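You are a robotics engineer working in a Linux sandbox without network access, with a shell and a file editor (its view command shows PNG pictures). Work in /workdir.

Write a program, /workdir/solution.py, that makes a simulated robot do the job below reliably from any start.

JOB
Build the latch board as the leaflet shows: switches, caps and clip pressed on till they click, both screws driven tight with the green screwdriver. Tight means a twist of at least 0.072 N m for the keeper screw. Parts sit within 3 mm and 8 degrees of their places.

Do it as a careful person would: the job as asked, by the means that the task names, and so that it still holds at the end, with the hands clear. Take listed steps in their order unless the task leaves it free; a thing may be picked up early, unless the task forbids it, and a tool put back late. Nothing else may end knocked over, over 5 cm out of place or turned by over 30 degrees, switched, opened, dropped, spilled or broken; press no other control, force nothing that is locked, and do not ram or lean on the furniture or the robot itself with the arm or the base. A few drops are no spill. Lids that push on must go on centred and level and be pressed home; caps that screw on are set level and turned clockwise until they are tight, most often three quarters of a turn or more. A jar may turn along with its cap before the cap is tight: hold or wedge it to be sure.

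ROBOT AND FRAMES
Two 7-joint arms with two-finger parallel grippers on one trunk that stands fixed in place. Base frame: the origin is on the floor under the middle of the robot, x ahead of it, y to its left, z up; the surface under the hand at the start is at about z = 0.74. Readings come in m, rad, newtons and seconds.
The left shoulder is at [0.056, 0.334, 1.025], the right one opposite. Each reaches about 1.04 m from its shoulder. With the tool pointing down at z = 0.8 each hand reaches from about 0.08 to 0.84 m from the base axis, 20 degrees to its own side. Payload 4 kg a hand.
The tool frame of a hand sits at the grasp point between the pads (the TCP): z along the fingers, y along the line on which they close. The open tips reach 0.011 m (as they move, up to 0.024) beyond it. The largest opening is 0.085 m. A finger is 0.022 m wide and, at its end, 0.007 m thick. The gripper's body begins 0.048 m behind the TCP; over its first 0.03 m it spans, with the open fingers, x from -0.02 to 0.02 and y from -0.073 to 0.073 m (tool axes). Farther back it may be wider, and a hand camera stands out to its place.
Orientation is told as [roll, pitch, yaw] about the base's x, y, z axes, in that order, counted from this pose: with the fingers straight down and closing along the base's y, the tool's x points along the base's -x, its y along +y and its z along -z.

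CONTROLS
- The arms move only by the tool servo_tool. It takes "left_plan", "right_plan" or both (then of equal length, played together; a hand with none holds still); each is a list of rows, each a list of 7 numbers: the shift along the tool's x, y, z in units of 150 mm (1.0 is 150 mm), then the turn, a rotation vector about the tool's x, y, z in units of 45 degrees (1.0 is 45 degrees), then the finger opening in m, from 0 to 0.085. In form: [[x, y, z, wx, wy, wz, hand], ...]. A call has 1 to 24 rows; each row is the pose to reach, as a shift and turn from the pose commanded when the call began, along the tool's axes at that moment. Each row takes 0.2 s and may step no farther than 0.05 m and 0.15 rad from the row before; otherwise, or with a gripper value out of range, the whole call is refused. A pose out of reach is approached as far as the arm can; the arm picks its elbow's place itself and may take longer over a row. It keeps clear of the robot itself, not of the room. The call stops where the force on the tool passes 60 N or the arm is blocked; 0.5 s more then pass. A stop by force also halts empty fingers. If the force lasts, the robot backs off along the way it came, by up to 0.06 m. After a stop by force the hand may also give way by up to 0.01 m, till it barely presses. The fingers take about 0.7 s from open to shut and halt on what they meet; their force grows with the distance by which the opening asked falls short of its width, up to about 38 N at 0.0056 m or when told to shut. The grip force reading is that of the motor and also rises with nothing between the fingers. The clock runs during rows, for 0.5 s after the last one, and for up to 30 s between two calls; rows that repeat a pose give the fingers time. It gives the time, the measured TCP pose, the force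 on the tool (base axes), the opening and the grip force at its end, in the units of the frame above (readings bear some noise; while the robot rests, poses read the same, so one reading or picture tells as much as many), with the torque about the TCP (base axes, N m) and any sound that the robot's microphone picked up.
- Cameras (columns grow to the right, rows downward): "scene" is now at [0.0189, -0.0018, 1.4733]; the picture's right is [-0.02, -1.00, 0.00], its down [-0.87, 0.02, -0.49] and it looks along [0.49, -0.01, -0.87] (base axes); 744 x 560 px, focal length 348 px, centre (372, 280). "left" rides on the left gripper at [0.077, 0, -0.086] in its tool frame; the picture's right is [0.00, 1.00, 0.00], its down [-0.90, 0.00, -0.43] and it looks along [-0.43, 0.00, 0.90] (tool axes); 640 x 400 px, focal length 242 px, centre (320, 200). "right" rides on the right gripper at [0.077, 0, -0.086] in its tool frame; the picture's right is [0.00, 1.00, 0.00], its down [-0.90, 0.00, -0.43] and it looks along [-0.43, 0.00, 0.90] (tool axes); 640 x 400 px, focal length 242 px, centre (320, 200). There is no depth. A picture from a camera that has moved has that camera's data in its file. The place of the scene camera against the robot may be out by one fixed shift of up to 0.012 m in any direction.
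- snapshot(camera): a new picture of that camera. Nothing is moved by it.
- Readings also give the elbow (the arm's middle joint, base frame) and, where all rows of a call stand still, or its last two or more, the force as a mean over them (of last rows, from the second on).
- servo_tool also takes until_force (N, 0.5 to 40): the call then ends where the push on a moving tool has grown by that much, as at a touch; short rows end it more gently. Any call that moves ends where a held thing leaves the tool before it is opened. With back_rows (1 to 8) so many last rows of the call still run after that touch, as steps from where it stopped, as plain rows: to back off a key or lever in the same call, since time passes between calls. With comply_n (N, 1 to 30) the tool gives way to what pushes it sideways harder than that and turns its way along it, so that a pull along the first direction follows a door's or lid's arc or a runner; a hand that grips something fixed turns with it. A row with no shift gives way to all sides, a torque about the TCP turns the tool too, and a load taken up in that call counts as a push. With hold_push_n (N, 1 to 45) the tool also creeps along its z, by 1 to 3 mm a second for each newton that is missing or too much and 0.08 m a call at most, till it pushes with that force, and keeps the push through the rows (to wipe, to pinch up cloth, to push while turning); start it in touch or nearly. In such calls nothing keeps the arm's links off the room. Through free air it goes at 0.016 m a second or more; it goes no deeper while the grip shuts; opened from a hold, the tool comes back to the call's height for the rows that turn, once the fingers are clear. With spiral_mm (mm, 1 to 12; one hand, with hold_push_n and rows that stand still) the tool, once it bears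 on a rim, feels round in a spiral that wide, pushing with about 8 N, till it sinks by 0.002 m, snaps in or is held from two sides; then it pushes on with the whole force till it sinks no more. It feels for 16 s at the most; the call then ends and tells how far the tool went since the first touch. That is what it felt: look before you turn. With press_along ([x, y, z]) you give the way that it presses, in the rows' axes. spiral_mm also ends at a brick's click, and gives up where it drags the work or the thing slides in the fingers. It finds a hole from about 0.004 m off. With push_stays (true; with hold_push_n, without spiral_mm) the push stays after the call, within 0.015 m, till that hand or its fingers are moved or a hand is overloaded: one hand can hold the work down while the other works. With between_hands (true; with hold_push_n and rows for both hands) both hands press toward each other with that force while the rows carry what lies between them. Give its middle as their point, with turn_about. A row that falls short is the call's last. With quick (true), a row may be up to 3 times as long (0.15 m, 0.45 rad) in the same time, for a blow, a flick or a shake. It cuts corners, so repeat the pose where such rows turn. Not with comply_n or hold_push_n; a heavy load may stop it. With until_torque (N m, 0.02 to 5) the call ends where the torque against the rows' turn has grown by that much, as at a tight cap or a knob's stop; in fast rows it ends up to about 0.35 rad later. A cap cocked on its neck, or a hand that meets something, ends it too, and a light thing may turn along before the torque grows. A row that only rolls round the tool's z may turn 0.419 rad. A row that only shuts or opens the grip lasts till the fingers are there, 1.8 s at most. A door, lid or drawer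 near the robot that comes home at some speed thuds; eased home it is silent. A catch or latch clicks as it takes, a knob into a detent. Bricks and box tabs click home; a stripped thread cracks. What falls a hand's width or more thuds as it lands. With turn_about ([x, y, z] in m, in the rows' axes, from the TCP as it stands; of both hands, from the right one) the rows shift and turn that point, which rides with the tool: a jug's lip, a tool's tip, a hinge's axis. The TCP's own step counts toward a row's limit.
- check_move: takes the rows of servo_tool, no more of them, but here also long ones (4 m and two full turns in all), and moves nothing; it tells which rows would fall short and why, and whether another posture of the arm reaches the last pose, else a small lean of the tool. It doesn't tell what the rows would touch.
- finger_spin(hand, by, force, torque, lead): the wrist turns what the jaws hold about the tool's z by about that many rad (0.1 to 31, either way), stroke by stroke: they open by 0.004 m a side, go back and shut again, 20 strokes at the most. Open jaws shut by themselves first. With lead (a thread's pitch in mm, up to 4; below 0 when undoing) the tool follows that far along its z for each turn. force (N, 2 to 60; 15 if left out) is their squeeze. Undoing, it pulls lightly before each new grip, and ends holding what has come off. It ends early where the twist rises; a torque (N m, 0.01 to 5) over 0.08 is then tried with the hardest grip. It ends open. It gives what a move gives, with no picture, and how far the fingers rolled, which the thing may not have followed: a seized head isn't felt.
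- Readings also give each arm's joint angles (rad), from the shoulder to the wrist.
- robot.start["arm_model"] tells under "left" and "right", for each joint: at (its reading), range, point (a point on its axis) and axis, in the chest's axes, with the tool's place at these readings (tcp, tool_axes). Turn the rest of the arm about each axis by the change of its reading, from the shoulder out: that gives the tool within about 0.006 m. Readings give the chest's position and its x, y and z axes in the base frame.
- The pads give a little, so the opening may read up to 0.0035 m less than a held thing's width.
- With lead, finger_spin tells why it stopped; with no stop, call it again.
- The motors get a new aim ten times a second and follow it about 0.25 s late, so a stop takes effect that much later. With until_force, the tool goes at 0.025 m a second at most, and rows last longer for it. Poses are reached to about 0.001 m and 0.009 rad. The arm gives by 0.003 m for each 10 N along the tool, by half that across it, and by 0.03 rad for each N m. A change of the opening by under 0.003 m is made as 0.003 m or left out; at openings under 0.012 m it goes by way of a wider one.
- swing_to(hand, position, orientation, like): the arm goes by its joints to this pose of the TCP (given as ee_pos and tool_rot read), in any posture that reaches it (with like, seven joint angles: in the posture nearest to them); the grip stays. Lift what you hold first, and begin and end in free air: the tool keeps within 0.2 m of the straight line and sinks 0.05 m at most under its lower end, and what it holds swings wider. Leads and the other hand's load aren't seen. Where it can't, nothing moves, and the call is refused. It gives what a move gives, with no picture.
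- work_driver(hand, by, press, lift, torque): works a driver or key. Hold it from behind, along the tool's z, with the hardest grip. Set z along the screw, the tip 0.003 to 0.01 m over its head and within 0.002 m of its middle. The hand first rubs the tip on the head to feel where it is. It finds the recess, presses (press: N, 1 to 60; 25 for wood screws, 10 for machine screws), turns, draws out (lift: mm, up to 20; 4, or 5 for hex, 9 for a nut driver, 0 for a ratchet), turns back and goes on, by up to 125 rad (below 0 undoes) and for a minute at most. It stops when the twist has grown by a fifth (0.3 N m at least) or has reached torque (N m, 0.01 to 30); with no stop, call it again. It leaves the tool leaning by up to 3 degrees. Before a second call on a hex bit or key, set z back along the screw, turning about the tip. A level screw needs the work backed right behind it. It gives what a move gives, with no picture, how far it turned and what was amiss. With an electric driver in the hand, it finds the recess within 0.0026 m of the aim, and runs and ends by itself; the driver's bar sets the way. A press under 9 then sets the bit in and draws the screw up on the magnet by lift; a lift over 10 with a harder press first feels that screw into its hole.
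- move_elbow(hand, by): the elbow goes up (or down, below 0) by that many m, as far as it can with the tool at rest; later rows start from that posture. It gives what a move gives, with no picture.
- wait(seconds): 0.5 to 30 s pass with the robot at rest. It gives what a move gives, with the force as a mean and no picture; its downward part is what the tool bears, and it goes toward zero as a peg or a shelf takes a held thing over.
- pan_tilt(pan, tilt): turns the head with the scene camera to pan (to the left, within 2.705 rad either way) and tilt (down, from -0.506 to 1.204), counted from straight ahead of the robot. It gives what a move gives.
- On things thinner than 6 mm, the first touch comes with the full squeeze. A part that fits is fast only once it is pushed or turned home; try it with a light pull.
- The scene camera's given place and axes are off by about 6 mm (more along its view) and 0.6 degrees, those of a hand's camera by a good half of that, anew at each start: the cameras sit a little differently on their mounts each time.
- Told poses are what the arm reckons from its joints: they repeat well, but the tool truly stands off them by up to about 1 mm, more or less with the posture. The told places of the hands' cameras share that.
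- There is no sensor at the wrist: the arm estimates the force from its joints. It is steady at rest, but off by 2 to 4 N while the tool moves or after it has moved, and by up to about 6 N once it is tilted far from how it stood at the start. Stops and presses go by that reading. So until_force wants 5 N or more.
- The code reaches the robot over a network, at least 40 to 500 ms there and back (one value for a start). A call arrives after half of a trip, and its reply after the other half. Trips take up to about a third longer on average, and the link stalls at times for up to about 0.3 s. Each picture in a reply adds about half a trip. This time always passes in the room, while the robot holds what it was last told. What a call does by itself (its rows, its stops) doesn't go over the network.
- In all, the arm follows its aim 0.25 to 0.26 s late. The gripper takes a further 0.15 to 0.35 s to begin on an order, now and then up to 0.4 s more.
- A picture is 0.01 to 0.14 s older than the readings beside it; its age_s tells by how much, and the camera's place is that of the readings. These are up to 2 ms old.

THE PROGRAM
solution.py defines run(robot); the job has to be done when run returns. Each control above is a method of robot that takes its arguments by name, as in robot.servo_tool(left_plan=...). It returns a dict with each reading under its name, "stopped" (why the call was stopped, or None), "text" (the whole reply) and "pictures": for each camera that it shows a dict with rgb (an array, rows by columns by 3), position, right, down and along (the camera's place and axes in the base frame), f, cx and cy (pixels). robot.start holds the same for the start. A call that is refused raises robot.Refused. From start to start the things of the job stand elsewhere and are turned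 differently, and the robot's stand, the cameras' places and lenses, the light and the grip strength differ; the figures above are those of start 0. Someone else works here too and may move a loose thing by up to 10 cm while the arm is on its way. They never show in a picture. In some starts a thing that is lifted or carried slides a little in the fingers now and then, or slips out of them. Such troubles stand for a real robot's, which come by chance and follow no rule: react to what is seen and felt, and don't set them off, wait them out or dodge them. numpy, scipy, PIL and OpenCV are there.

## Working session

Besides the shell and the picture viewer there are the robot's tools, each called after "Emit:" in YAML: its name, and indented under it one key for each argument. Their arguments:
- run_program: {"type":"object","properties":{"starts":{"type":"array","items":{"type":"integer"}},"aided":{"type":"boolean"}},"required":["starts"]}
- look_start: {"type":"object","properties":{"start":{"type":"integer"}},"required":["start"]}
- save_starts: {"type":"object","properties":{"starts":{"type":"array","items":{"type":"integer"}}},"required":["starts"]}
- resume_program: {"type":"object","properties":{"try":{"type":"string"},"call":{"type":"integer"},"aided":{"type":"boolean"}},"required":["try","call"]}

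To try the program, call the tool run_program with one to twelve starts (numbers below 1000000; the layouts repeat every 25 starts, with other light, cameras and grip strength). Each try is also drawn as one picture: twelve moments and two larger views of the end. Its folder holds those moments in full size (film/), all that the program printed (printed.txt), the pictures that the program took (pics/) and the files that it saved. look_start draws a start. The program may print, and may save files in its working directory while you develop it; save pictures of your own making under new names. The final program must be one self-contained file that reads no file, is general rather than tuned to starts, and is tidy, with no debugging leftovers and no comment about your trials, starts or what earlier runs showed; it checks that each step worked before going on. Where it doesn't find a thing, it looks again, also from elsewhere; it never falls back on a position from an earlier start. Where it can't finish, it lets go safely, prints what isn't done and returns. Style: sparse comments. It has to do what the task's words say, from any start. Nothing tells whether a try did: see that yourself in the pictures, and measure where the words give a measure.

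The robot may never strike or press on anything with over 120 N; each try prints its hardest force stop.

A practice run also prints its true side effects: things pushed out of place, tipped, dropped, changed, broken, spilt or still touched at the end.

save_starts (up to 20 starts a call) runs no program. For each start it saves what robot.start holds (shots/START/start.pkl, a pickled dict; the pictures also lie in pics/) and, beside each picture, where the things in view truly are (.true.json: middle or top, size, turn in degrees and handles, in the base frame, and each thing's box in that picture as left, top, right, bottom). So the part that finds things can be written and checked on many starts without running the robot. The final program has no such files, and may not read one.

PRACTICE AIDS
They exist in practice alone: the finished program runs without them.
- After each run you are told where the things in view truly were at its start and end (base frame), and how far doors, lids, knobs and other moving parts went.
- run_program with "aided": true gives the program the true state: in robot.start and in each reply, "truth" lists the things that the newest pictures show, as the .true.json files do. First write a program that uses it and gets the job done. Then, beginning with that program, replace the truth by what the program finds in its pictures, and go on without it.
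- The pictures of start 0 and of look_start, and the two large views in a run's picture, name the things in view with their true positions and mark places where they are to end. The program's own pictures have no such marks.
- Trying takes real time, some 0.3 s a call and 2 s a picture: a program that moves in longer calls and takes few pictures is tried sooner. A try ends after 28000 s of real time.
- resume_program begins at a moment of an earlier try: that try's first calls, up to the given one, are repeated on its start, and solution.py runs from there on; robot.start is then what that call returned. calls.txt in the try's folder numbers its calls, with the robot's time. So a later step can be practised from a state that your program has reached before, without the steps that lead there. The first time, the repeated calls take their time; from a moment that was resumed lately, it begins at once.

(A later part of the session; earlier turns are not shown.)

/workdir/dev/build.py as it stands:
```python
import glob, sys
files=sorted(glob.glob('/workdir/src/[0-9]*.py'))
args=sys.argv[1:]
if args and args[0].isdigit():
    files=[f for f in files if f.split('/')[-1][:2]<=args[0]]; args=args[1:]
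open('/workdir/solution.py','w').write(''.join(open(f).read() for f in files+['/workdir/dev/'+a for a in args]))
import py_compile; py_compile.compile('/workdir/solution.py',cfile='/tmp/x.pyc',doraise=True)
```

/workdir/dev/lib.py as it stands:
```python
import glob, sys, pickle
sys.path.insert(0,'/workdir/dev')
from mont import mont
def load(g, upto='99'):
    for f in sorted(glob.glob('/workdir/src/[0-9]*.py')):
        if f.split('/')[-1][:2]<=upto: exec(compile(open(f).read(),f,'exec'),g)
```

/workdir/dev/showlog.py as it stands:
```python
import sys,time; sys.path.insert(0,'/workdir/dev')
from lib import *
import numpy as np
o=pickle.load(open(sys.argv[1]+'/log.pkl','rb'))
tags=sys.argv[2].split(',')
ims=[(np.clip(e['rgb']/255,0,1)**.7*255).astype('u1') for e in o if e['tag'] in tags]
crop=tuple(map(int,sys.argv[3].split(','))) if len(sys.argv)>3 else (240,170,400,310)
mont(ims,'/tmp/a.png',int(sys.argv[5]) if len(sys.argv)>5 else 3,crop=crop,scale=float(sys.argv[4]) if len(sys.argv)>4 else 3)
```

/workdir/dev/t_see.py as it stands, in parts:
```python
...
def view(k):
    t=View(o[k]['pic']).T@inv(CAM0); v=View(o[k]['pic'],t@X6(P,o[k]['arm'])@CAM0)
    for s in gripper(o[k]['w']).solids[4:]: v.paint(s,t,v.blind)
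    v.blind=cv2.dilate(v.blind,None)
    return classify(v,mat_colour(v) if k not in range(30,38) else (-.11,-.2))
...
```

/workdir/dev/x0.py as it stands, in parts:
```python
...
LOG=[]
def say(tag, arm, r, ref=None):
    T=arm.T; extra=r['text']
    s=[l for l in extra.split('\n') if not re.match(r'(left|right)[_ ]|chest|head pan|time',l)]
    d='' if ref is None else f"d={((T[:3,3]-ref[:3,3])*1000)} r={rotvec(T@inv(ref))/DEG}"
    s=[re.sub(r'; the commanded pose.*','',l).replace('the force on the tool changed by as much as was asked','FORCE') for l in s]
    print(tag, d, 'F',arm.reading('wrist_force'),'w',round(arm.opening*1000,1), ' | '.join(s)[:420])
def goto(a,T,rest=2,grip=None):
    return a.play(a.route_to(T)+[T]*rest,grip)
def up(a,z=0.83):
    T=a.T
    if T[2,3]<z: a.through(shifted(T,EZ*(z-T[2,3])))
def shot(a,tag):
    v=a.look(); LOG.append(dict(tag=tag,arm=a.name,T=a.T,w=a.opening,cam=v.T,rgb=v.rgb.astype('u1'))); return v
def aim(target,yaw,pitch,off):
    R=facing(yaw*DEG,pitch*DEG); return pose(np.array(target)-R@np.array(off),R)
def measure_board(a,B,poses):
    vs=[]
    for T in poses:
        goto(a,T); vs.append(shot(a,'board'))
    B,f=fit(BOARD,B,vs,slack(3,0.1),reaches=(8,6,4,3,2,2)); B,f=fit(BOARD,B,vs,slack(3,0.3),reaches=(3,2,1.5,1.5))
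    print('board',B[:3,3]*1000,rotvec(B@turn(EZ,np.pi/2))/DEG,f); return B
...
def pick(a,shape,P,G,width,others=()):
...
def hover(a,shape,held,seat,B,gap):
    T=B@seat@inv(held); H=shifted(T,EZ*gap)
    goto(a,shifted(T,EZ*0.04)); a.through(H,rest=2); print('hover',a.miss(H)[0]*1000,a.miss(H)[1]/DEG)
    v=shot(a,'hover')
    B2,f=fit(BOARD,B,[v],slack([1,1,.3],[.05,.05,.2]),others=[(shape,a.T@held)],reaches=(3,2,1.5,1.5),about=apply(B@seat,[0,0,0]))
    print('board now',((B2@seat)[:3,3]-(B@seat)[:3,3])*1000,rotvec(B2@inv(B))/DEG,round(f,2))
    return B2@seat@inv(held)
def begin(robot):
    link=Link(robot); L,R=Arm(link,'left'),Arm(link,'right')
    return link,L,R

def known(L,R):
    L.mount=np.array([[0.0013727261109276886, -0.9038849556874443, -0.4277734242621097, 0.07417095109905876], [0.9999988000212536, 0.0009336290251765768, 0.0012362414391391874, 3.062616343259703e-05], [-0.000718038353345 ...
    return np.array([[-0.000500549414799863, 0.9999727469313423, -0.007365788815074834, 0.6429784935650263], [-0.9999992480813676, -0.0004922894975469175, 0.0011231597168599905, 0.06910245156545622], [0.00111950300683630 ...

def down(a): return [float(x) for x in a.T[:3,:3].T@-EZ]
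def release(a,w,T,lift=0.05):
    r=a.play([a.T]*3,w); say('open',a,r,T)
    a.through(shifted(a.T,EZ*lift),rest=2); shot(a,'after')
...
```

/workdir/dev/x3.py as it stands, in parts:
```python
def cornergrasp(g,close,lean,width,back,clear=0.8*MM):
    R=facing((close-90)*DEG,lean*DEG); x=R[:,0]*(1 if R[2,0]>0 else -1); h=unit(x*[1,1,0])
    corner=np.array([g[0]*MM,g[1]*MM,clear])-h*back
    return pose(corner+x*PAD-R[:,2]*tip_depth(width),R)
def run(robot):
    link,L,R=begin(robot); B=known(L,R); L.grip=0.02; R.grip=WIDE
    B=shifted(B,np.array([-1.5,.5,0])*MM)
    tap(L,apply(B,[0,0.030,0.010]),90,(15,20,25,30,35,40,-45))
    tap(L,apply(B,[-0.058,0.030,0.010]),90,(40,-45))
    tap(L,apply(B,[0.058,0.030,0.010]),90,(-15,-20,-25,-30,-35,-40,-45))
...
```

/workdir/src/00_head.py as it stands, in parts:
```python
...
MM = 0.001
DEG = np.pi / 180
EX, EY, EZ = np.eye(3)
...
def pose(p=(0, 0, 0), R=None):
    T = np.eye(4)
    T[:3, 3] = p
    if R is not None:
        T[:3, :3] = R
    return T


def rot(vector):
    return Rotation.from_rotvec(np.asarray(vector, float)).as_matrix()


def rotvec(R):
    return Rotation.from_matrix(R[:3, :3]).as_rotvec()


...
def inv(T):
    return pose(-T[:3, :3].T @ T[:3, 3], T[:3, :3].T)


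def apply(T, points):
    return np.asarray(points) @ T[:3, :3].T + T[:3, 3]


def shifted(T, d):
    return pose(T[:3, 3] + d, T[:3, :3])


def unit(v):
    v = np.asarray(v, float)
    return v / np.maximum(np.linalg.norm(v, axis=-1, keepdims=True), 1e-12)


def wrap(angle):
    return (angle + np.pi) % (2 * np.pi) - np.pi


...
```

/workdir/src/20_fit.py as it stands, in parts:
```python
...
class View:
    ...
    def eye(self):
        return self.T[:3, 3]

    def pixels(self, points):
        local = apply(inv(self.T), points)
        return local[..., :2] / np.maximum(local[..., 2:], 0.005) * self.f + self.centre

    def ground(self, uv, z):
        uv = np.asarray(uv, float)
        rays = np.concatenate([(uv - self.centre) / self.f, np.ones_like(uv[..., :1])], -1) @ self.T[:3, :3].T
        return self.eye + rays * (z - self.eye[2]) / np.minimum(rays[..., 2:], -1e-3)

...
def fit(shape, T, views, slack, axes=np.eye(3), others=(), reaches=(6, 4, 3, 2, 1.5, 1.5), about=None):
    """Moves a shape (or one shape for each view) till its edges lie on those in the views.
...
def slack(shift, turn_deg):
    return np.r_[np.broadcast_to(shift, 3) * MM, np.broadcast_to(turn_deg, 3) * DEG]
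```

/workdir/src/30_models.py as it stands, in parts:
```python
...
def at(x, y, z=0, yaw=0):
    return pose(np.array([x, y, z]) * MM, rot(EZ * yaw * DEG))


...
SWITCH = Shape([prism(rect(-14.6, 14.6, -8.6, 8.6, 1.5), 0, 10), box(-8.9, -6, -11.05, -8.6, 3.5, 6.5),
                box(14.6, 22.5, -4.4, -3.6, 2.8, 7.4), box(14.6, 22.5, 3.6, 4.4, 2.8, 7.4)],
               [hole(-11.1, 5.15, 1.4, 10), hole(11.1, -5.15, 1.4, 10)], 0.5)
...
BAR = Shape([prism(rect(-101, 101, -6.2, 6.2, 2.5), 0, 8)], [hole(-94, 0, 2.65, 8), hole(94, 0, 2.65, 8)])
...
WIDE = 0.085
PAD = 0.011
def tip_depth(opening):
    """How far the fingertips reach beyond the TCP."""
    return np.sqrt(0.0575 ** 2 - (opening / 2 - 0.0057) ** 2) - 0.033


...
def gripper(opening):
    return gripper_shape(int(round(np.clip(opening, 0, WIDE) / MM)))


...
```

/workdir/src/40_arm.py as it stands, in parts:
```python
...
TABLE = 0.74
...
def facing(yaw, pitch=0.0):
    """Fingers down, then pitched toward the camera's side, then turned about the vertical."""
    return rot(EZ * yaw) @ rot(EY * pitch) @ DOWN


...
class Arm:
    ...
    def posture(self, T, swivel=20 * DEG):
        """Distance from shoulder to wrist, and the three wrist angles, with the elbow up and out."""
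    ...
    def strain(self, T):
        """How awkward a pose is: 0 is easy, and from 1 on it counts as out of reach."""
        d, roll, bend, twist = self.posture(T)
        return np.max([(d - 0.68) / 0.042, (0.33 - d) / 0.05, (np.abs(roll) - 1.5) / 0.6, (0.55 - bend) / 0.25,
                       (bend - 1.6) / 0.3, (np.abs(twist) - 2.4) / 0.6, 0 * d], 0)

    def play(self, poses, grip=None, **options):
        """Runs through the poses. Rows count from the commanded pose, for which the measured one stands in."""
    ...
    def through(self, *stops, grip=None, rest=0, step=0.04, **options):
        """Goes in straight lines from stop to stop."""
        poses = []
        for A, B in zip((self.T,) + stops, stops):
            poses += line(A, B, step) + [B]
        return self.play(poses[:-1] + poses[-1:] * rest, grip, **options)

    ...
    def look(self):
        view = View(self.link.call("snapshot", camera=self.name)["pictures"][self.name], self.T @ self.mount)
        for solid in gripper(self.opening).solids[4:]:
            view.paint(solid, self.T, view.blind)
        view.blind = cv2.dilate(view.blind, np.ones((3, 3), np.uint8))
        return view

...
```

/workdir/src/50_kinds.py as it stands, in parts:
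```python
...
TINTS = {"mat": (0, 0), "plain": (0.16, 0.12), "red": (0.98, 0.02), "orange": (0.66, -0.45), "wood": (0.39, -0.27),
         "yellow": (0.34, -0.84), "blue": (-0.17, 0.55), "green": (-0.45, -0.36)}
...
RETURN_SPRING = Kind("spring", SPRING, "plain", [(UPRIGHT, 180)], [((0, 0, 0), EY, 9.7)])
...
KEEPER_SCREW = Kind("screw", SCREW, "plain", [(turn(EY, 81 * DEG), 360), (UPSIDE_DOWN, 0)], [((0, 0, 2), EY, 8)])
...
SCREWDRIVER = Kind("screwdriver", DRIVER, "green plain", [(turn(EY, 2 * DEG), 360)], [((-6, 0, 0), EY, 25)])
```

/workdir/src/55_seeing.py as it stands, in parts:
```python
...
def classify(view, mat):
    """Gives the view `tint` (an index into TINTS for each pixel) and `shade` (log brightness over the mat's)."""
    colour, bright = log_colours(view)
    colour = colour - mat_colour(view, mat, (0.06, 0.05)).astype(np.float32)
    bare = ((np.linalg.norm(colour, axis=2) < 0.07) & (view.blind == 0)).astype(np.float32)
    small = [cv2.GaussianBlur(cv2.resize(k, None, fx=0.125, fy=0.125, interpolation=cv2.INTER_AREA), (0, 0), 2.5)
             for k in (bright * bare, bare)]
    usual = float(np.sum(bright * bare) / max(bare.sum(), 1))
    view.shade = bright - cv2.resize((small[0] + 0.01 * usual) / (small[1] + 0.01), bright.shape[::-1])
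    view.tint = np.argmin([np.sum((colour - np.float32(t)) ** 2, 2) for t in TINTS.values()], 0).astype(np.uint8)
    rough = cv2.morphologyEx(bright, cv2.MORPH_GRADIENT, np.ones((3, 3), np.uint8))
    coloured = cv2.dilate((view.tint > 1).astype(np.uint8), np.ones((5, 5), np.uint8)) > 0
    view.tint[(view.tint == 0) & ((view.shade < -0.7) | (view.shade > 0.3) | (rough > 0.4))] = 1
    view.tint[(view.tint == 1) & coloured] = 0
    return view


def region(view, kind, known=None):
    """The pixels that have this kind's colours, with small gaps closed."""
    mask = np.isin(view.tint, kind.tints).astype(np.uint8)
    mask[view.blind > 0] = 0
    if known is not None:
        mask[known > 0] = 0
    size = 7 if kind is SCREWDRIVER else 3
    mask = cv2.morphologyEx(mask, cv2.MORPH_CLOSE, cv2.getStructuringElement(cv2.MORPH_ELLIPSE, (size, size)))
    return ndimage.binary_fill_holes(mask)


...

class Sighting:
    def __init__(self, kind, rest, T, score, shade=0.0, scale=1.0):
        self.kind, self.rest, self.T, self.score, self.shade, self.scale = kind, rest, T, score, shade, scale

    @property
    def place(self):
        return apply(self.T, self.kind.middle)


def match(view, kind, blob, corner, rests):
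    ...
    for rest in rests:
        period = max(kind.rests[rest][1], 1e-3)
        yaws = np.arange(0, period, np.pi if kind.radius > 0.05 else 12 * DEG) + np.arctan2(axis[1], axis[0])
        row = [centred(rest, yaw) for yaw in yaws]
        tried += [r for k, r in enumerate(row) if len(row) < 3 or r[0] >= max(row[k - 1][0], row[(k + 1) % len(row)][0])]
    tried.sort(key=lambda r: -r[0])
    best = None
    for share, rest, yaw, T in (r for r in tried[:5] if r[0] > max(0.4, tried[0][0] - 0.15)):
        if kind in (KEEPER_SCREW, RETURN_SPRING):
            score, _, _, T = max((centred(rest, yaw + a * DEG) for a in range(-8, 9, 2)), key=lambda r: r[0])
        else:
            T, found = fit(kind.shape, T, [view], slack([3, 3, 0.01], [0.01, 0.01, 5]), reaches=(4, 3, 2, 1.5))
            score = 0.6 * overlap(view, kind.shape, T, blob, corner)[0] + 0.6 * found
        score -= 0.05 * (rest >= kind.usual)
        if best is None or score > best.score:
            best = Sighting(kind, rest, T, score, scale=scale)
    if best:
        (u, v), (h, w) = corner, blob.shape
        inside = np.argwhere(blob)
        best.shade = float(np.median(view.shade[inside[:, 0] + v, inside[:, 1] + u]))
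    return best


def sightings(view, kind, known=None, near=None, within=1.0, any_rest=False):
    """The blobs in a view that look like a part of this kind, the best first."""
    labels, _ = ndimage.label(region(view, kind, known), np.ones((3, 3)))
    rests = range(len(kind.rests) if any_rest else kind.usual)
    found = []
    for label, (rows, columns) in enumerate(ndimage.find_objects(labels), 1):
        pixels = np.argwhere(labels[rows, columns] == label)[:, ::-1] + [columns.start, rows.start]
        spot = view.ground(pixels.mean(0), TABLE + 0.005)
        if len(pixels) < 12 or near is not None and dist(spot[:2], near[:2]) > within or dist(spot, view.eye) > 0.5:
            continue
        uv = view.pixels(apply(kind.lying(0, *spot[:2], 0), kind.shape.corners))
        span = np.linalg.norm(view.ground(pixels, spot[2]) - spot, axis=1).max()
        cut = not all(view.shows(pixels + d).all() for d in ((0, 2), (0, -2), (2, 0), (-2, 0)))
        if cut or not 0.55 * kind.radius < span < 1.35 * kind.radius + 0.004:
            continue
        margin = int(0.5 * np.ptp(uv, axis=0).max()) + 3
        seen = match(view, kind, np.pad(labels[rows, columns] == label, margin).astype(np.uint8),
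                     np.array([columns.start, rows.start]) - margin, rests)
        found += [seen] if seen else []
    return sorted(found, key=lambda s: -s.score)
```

View /tmp/a.png

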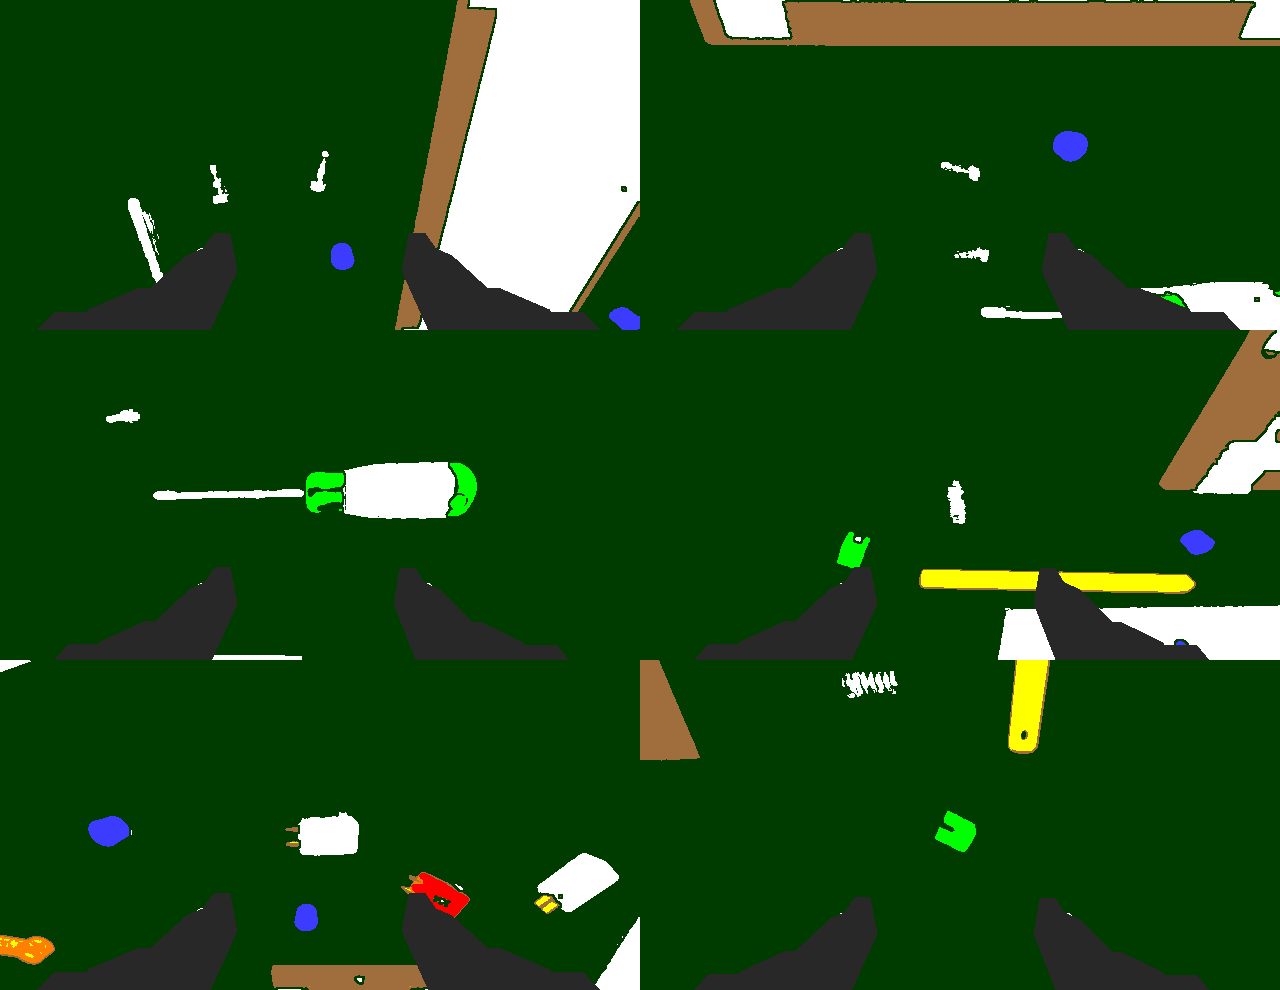

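```bash
cd /workdir; python - <<'E'
p='/workdir/src/55_seeing.py'
s=open(p).read()
s=s.replace("""    view.tint[(view.tint == 0) & ((view.shade < -0.7) | (view.shade > 0.3) | (rough > 0.4))] = 1
    view.tint[(view.tint == 1) & coloured] = 0
""","""    view.tint[(view.tint == 0) & ((view.shade < -0.7) | (view.shade > 0.3) | (rough > 0.36))] = 1
    view.taken = (view.tint > 0) & (view.blind == 0)
    view.tint[(view.tint == 1) & coloured] = 0
""")
s=s.replace("""    mask = np.isin(view.tint, kind.tints).astype(np.uint8)
    mask[view.blind > 0] = 0
    if known is not None:
        mask[known > 0] = 0
    size = 7 if kind is SCREWDRIVER else 3
""","""    mask = (view.taken if kind is SCREWDRIVER else view.taken & np.isin(view.tint, kind.tints)).astype(np.uint8)
    if known is not None:
        mask[known > 0] = 0
    size = max(int(0.0035 * view.f / (view.eye[2] - TABLE)) | 1, 3) if kind in SHINY + (SCREWDRIVER,) else 3
""")
s=s.replace("if kind in (KEEPER_SCREW, RETURN_SPRING):","if kind in SHINY:")
s=s.replace("""        score -= 0.05 * (rest >= kind.usual)
""","""        if kind.shape is SWITCH:
            score += 0.2 * brass_share(view, apply(T, TERMINALS)) - 0.1
        score -= 0.05 * (rest >= kind.usual)
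""")
s=s.replace('''class Sighting:''','''def brass_share(view, points):
    brass = np.isin(view.tint, [list(TINTS).index(t) for t in ("orange", "wood", "yellow")]).astype(np.float32)
    uv = view.pixels(points)[None].astype(np.float32)
    return float(cv2.remap(cv2.dilate(brass, None), uv[..., 0], uv[..., 1], cv2.INTER_NEAREST).mean())


class Sighting:''')
open(p,'w').write(s)
p='/workdir/src/50_kinds.py'
s=open(p).read()
s+='''SHINY = (KEEPER_SCREW, RETURN_SPRING)
TERMINALS = np.array([(x, y, 6) for x in (18, 20, 22) for y in (-4, 4)]) * MM
'''
open(p,'w').write(s)
E
cd dev; python t_see.py 26 27 28 29 49 51 52 53 54 18 56 10 6 44 58 | grep -v 'cap 0'
```

```text
26 screw 0.1 0.2
    screw 0 [472.4  85.  743.4] -84.3 0.72 -0.09 0.58
    screw 0 [527.9  91.5 743.4] -104.7 0.7 -0.03 0.53
27 screw 0.08 0.17
    spring 0 [474.2  83.7 744.9] 89.8 0.45 -0.18 0.63
    screw 0 [473.   85.  743.4] -80.2 0.79 -0.18 0.63
    screw 0 [528.3  92.2 743.4] -103.0 0.78 -0.09 0.52
28 screw 0.08 0.18
    screw 0 [472.5  84.6 743.4] -83.7 0.74 -0.01 0.56
    screw 0 [528.1  91.4 743.4] -105.4 0.69 -0.02 0.51
29 screw 0.08 0.18
    screw 0 [528.2  91.  743.4] -101.9 0.62 -0.05 0.53
    screw 0 [472.3  84.4 743.4] -82.7 0.61 -0.07 0.51
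49 driver 0.08 0.22
    clip 1 [430.8 -34.  747. ] -171.6 0.48 -0.24 0.68
    clip 0 [ 428.6 -125.6  747. ] 131.3 0.39 -0.38 0.78
    screw 0 [473.8  86.1 743.4] -84.1 0.78 -0.18 0.81
51 driver 0.08 0.21
    clip 1 [429.8 -34.2 747. ] 3.6 0.53 -0.07 0.68
    clip 0 [ 434.4 -129.3  747. ] 31.1 0.4 -0.35 0.81
    screw 0 [473.1  86.4 743.4] -83.1 0.66 -0.23 0.88
52 spring 0.07 0.16
    spring 0 [ 717.5 -168.2  744.9] 1.4 0.74 -0.06 0.56
    screw 0 [ 716.2 -168.4  743.4] 3.4 0.62 -0.06 0.56
53 spring 0.08 0.19
    clip 0 [ 753.6 -235.3  747. ] 151.7 0.87 -0.7 0.72
    spring 0 [ 717.2 -168.5  744.9] -173.9 0.7 -0.07 0.56
    screw 0 [ 718.4 -168.9  743.4] -177.9 0.62 -0.07 0.56
54 spring 0.07 0.19
    clip 0 [ 753.7 -235.6  747. ] 151.4 0.88 -0.37 0.65
    spring 0 [ 717.6 -168.6  744.9] -178.1 0.6 -0.09 0.56
    screw 0 [ 716.4 -168.8  743.4] 7.9 0.68 -0.09 0.56
18 grey 0.08 0.19
    black or grey switch 0 [617.6 298.  745. ] -178.2 1.01 0.11 0.52
    black or grey switch 0 [761.9 268.  745. ] -128.4 0.76 -0.8 0.83
56 clip 0.08 0.19
    clip 0 [ 754.  -235.4  747. ] 152.4 0.87 -0.4 0.56
    spring 0 [ 717.3 -168.4  744.9] -172.9 0.69 -0.16 0.56
    screw 0 [ 718.4 -167.9  743.4] -172.9 0.62 -0.16 0.56
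10 slide 0.08 0.16
    latch slide 0 [539.7 398.5 744.5] -166.4 0.76 -0.82 0.53
6 lever 0.08 0.17
    cam lever 0 [417.9 222.8 744.4] -12.5 0.97 -0.04 0.52
    spring 0 [471.7  82.9 744.9] 114.2 0.53 -0.15 0.86
    screw 0 [472.2  83.9 743.4] -83.8 0.72 -0.15 0.86
44 rest 0.08 0.18
    spring 0 [ 717.1 -168.4  744.9] 2.5 0.68 0.09 0.85
    screw 0 [ 716.4 -168.8  743.4] 4.5 0.64 0.09 0.85
    screw rest 0 [ 605.3 -145.2  749. ] 89.8 0.84 0.26 0.58
    screwdriver 0 [ 603.9 -103.1  754.2] 90.0 0.49 0.26 0.58
58 bar 0.08 0.25
    clip 0 [ 752.2 -234.5  747. ] 151.2 0.83 -0.84 0.85
    clip 1 [945.7 -47.3 747. ] -82.6 0.58 -0.61 1.24
    spring 0 [ 717.2 -167.9  744.9] 2.8 0.68 -0.14 0.62
    keeper bar 0 [787.5 -94.6 744. ] 88.5 1.02 0.04 0.69
    screw 0 [ 716.1 -169.   743.4] 10.8 0.62 -0.14 0.62
    screwdriver 0 [775.9 -55.1 754.2] 90.9 0.31 0.04 0.69
```

```bash
cd /workdir; python - <<'E'
p='/workdir/src/55_seeing.py'
s=open(p).read()
s=s.replace("""        span = np.linalg.norm(view.ground(pixels, spot[2]) - spot, axis=1).max()
""","""        span = cv2.minEnclosingCircle(view.ground(pixels, spot[2])[:, :2].astype(np.float32) / MM)[1] * MM
""")
s=s.replace("if cut or not 0.55 * kind.radius < span < 1.35 * kind.radius + 0.004:","if cut or not 0.6 * kind.radius < span < 1.2 * kind.radius + 0.003:")
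open(p,'w').write(s)
s=open('/workdir/dev/x0.py').read()
s=s.replace("r'(left|right)[_ ]|chest|head pan|time'","r'(left|right)[_ ]|chest|head pan|time|stops so far|hardest'")
s+='''
def cornergrasp(g,close,lean,width,back,clear=0.8*MM):
    R=facing((close-90)*DEG,lean*DEG); x=R[:,0]*(1 if R[2,0]>0 else -1); h=unit(x*[1,1,0])
    corner=np.array([g[0]*MM,g[1]*MM,clear])-h*back
    return pose(corner+x*PAD-R[:,2]*tip_depth(width),R)
def seek(a,kind,near,within=0.03):
    v=classify(shot(a,'seek'),(-.11,-.2)); s=sightings(v,kind,near=near,within=within)[0]
    print('seen',kind.name,s.place*1000,round(s.score,2)); return s,v
'''
open('/workdir/dev/x0.py','w').write(s)
E
cd dev; python t_see.py 49 51 50 | grep driver; cd ..
cat > dev/x4.py <<'E'
def put_screw(a,near,hole,headings):
    up(a); goto(a,aim([*near,0.743],90*a.side,0,[0.03,0,0.04]),grip=0.03)
    s,v=seek(a,KEEPER_SCREW,np.array(near)); P=s.T; head=apply(P,[0,0,0.002]); ax=P[:3,2]; yaw=np.arctan2(ax[1],ax[0])
    Rg=facing(yaw+np.pi,-4*DEG); print('cam side',Rg[:,0]@ax,'lean',Rg[:,2]@ax)
    def tool(P):
        head=apply(P,[0,0,0.002]); T=pose(head+Rg[:,0]*0.004-Rg[:,2]*tip_depth(0.008),Rg)
        return shifted(T,EZ*(TABLE+0.0005-apply(T,gripper(0.008).corners)[:,2].min()))
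    T=tool(P); goto(a,T@pose([-0.03,0,-0.03]),grip=0.02); s,v=seek(a,KEEPER_SCREW,s.place); P=s.T; T=tool(P)
    a.through(shifted(T,EZ*0.01)); r=a.through(shifted(T,-EZ*0.002),until_force=6); say('down',a,r,T)
    a.through(shifted(a.T,EZ*0.001)); r=a.play([a.T]*4,0.0); say('shut',a,r,T); held=inv(a.T)@P; shot(a,'held')
    print('held',apply(held,[0,0,.002])*1000,held[:3,2])
    z=held[:3,2]*[1,0,1]; z=unit(z); held=pose(apply(held,[0,0,.002])*[1,0,1]-z*.002,np.c_[np.cross(EY,z),EY,z])
    a.through(shifted(a.T,EZ*0.1),rest=2); shot(a,'held')
    cands=[pose(hole+EZ*0.016,rot(EZ*h*DEG))@inv(held) for h in range(0,360,15)]
    cands=[T for T in cands if abs(wrap(np.arctan2(T[1,2],T[0,2])-headings*DEG))<8*DEG]; T=cands[0]
    print('strain',a.strain(T),a.posture(T),'lowest',(apply(shifted(T,-EZ*0.006),gripper(0.008).corners)[:,2].min()-TABLE)*1000)
    goto(a,shifted(T,EZ*0.10)); say('tilted',a,a.link.readings,shifted(T,EZ*0.10)); shot(a,'tilt')
    a.through(shifted(T,EZ*0.03)@pose([0,0,-0.03]),rest=2); shot(a,'tilt')
    a.through(shifted(T,EZ*0.004),rest=2); say('hover',a,a.link.readings,T); shot(a,'tilt')
    r=a.through(shifted(T,-EZ*0.008),until_force=6,step=0.002); say('in',a,r,T); shot(a,'tilt')
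    if a.T[2,3]-T[2,3]>-0.003:
        r=a.play([a.T]*3,hold_push_n=5,spiral_mm=3,press_along=down(a)); say('spiral',a,r,T); shot(a,'tilt')
    r=a.play([a.T]*3,0.02); say('open',a,r,T); shot(a,'tilt')
    a.through(shifted(a.T,EZ*0.03)@pose([0,0,-0.03]),rest=2); shot(a,'tilt')
    a.through(shifted(a.T,EZ*0.08))
def run(robot):
    link,L,R=begin(robot); B=known(L,R)
    goto(L,pose([0.40,0.42,0.92],facing(90*DEG)))
    B=measure_board(R,B,[aim([0.645,0.02,0.75],y,p,[0.02,0,0.06]) for y,p in ((0,-10),(-90,10))])
    P=at(787.5,-94.6,740,88.5); cands=[]
    for gx in (-70,-50,-30,0):
        for c in (90,-90):
            for l in (-28,-15,15,28):
                G=cornergrasp((gx,0),c,l,0.0124,0.008,clear=0.001)
                for k in (0,180): cands.append((max(R.strain(P@G),R.strain(B@at(0,30,11,k)@G))+abs(l)*.003+abs(gx)*.003,G,k,gx,c,l))
    s,G,k,*rest=min(cands,key=lambda c:c[0]); print('bar',s,k,rest)
    held=pick(R,BAR,P,G,0.0124)
    T=hover(R,BAR,held,at(0,30,11,k),B,0.005)
    r=R.through(shifted(T,-EZ*0.002),until_force=6,step=0.002,rest=1); say('touch',R,r,T)
    release(R,0.02,T); up(R); goto(R,pose([0.38,-0.42,0.95],facing(-90*DEG)),grip=WIDE)
    L.grip=WIDE; B=measure_board(L,B,[aim([0.645,0.12,0.75],y,0,[0.02,0,0.06]) for y in (0,90)])
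    vs=[L.look()]; K,f=fit(BAR,B@at(0,30,11),vs,slack([1,1,.5],[.1,.1,.5]),reaches=(3,2,2,1.5)); print('bar on board',(inv(B)@K)[:3,3]*1000,rotvec(inv(B)@K)/DEG,f)
    print(repr(B.tolist()))
    put_screw(L,(0.528,0.092),apply(K,[-0.094,0,0.008]),-60)
    put_screw(L,(0.472,0.085),apply(K,[0.094,0,0.008]),-45)
    goto(L,aim([0.674,0.07,0.77],0,0,[0.02,0,0.05])); shot(L,'end')
    pickle.dump(LOG,open('log.pkl','wb'))
E
python dev/build.py 55 x0.py x4.py
```

```text
49 driver 0.11 0.25
    screwdriver 0 [431.4 -25.  754.2] 90.7 0.73 -0.56 0.69
51 driver 0.08 0.25
    screwdriver 0 [428.3 -25.3 754.2] 92.6 0.84 -0.36 0.7
50 driver 0.08 0.42
```

Emit:
run_program:
  starts: [0]
  aided: true

```text
start 0: the program ran to its end; ended at 125 s after 82 calls; force stops 0; side effects: none; picture: runs/008_start0/film.png
truly, at the start (base frame, m): cam lever middle [0.417, 0.224, 0.744], turned -12.0 degrees; cam lever middle [0.852, 0.365, 0.744], turned 9.0 degrees; latch slide middle [0.542, 0.4, 0.744], turned -166.0 degrees; return spring middle [0.716, -0.169, 0.745], turned 4.0 degrees; keeper bar middle [0.787, -0.095, 0.744], turned 89.0 degrees; black microswitch middle [0.759, 0.267, 0.745], turned -128.0 degrees; red microswitch middle [0.682, 0.264, 0.745], turned 154.0 degrees; grey microswitch middle [0.617, 0.299, 0.745], turned -178.0 degrees; push cap middle [0.745, -0.017, 0.745], turned 166.0 degrees; push cap middle [0.608, 0.245, 0.745], turned 118.0 degrees; push cap middle [0.541, 0.039, 0.745], turned 137.0 degrees; push cap middle [0.508, 0.3, 0.745], turned 147.0 degrees; wire clip middle [0.753, -0.236, 0.747], turned 153.0 degrees; keeper screw middle [0.472, 0.086, 0.743], turned 158.0 degrees; keeper screw middle [0.528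, 0.093, 0.743], turned 16.0 degrees; screw rest middle [0.605, -0.145, 0.749], turned -90.0 degrees
truly, at the end (base frame, m): cam lever middle [0.417, 0.224, 0.744], turned -12.0 degrees; cam lever middle [0.852, 0.365, 0.744], turned 9.0 degrees; latch slide middle [0.542, 0.4, 0.744], turned -166.0 degrees; return spring middle [0.716, -0.169, 0.745], turned 4.0 degrees; keeper bar middle [0.673, 0.071, 0.765], turned 90.0 degrees; black microswitch middle [0.759, 0.267, 0.745], turned -128.0 degrees; red microswitch middle [0.682, 0.264, 0.745], turned 154.0 degrees; grey microswitch middle [0.617, 0.299, 0.745], turned -178.0 degrees; push cap middle [0.745, -0.017, 0.745], turned 166.0 degrees; push cap middle [0.608, 0.245, 0.745], turned 118.0 degrees; push cap middle [0.541, 0.039, 0.745], turned 137.0 degrees; push cap middle [0.508, 0.3, 0.745], turned 147.0 degrees; wire clip middle [0.753, -0.236, 0.747], turned 153.0 degrees; keeper screw middle [0.673, -0.024, 0.771], turned 148.0 degrees; keeper screw middle [0.673, 0.164, 0.768], turned 93.0 degrees; latch board middle [0.645, 0.07, 0.756], turned -90.0 degrees
[-0.    0.   88.71] 0.89
down d=[ 0.32 -0.06 -0.1 ] r=[ 0.08  0.1  -0.13] F [ 0.7 -0.4 -3.4] w 28.8 
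shut d=[ 0.32 -0.06  0.  ] r=[ 0.08  0.1  -0.13] F [ 0.8 -0.5 -3.5] w 12.4 
held [-0.21 -0.01  0.64] [ 0.02 -0.18 -0.26] 0.63 before [-0.01  0.29  0.02]
hover 0.6329197450883278 0.27010636191378384
board now [ 0.02 -0.19  0.21] [ 0.05  0.06 -0.12] 0.74
touch d=[ 0.89 -0.03  0.44] r=[ 0.07  0.02 -0.09] F [ 0.5  0.3 -0.4] w 12.4 
open d=[ 0.39 -0.53 -2.26] r=[ 0.07  0.02 -0.09] F [-1.6  0.8 -2.8] w 20.0 
board [643.1   69.21 750.05] [-0.11 -0.46 -0.02] 0.5448947437977509
bar on board [-0.62 30.33 11.23] [ 0.01  0.   -0.18] 0.5789195724466524
[[-0.000350892706371486, 0.9999679216559254, -0.008002033081478488, 0.6430965492094104], [-0.9999980954988392, -0.00033551801808390745, 0.001922609256646205, 0.06920532431602687], [0.0019198627562448107, 0.008002692471162554, 0.9999661349466836, 0.750049782976478], [0.0, 0.0, 0.0, 1.0]]
seen screw [526.97  91.96 743.42] 0.79
cam side 0.9743700647852352 lean -0.22495105434386503
seen screw [527.2   91.68 743.42] 0.79
down d=[ 0.43  0.32 -0.98] r=[ 0.18 -0.04  0.18] F [-1.4  1.6  3.3] w 20.4 
shut d=[ 0.43  0.12 -0.78] r=[ 0.15 -0.15  0.11] F [-0.7  1.2  1.5] w 8.8 
held [-3.99  0.42 20.59] [ 0.97 -0.03 -0.23]
strain 0.9113973261692891 (array(0.5), np.float64(-1.630204951565895), np.float64(0.9873617703774376), np.float64(2.9468383957015734)) lowest 30.612236331600705
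tilted d=[0.17 0.48 0.07] r=[ 0.04  0.13 -0.07] F [-0.3 -2.7  1.2] w 8.8 
hover d=[ 0.37 -0.62  3.97] r=[-0.27  0.09  0.06] F [-0.9 -2.1  0.2] w 8.8 
in d=[-0.13  0.18 -7.73] r=[0.3  0.14 0.09] F [ 0.8 -0.6  2.2] w 8.8 
open d=[-0.03  0.38 -7.33] r=[0.3  0.14 0.09] F [ 0.7 -0.5  2.3] w 20.0 
seen screw [471.55  84.45 743.42] 0.75
cam side 0.9743700647852355 lean -0.2249510543438651
seen screw [471.92  83.95 743.42] 0.73
down d=[ 0.17 -0.1  -0.98] r=[-0.22 -0.03  0.03] F [ 0.6 -0.7  3. ] w 20.0 
shut d=[ 0.47  0.3  -0.78] r=[-0.2  -0.15 -0.27] F [ 0.6 -0.5  1.7] w 8.8 
held [-4.13  0.58 20.56] [ 0.98  0.01 -0.22]
strain 1.882060763057729 (array(0.44), np.float64(-2.6292364578346374), np.float64(1.144189663380928), np.float64(-2.871501866644048)) lowest 30.39963956388192
tilted d=[ 0.58  0.12 -1.66] r=[-0.14  0.11  0.24] F [ 0.1  0.2 -0.4] w 8.8 
hover d=[0.18 0.02 4.14] r=[ 0.23 -0.1   0.13] F [-0.8  0.3  1.3] w 8.8 
in d=[-0.12  0.22 -7.16] r=[-0.29 -0.14  0.12] F [0.2 0.4 3.1] w 8.8 
open d=[-0.02  0.02 -8.16] r=[-0.31  0.35  0.04] F [ 0.4 -0.2  0.8] w 20.0
```

```bash
cd /workdir; head -24 runs/008_start0/printed.txt | cut -c1-200; python dev/showlog.py runs/008_start0 held,tilt,end 230,140,410,310 1.6 5
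```

```text
board [643.34  70.73 749.63] [ 0.07 -0.68 -0.09] 0.7604602402455591
bar 1.24447314274866 180 [0, 90, -28]
part [787.3  -96.25 740.8 ] [-0.    0.   88.71] 0.89
down d=[ 0.32 -0.06 -0.1 ] r=[ 0.08  0.1  -0.13] F [ 0.7 -0.4 -3.4] w 28.8 
shut d=[ 0.32 -0.06  0.  ] r=[ 0.08  0.1  -0.13] F [ 0.8 -0.5 -3.5] w 12.4 
held [-0.21 -0.01  0.64] [ 0.02 -0.18 -0.26] 0.63 before [-0.01  0.29  0.02]
hover 0.6329197450883278 0.27010636191378384
board now [ 0.02 -0.19  0.21] [ 0.05  0.06 -0.12] 0.74
touch d=[ 0.89 -0.03  0.44] r=[ 0.07  0.02 -0.09] F [ 0.5  0.3 -0.4] w 12.4 
open d=[ 0.39 -0.53 -2.26] r=[ 0.07  0.02 -0.09] F [-1.6  0.8 -2.8] w 20.0 
board [643.1   69.21 750.05] [-0.11 -0.46 -0.02] 0.5448947437977509
bar on board [-0.62 30.33 11.23] [ 0.01  0.   -0.18] 0.5789195724466524
[[-0.000350892706371486, 0.9999679216559254, -0.008002033081478488, 0.6430965492094104], [-0.9999980954988392, -0.00033551801808390745, 0.001922609256646205, 0.06920532431602687], [0.00191986275624481
seen screw [526.97  91.96 743.42] 0.79
cam side 0.9743700647852352 lean -0.22495105434386503
seen screw [527.2   91.68 743.42] 0.79
down d=[ 0.43  0.32 -0.98] r=[ 0.18 -0.04  0.18] F [-1.4  1.6  3.3] w 20.4 
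shut d=[ 0.43  0.12 -0.78] r=[ 0.15 -0.15  0.11] F [-0.7  1.2  1.5] w 8.8 
held [-3.99  0.42 20.59] [ 0.97 -0.03 -0.23]
strain 0.9113973261692891 (array(0.5), np.float64(-1.630204951565895), np.float64(0.9873617703774376), np.float64(2.9468383957015734)) lowest 30.612236331600705
tilted d=[0.17 0.48 0.07] r=[ 0.04  0.13 -0.07] F [-0.3 -2.7  1.2] w 8.8 
hover d=[ 0.37 -0.62  3.97] r=[-0.27  0.09  0.06] F [-0.9 -2.1  0.2] w 8.8 
in d=[-0.13  0.18 -7.73] r=[0.3  0.14 0.09] F [ 0.8 -0.6  2.2] w 8.8 
open d=[-0.03  0.38 -7.33] r=[0.3  0.14 0.09] F [ 0.7 -0.5  2.3] w 20.0 
```

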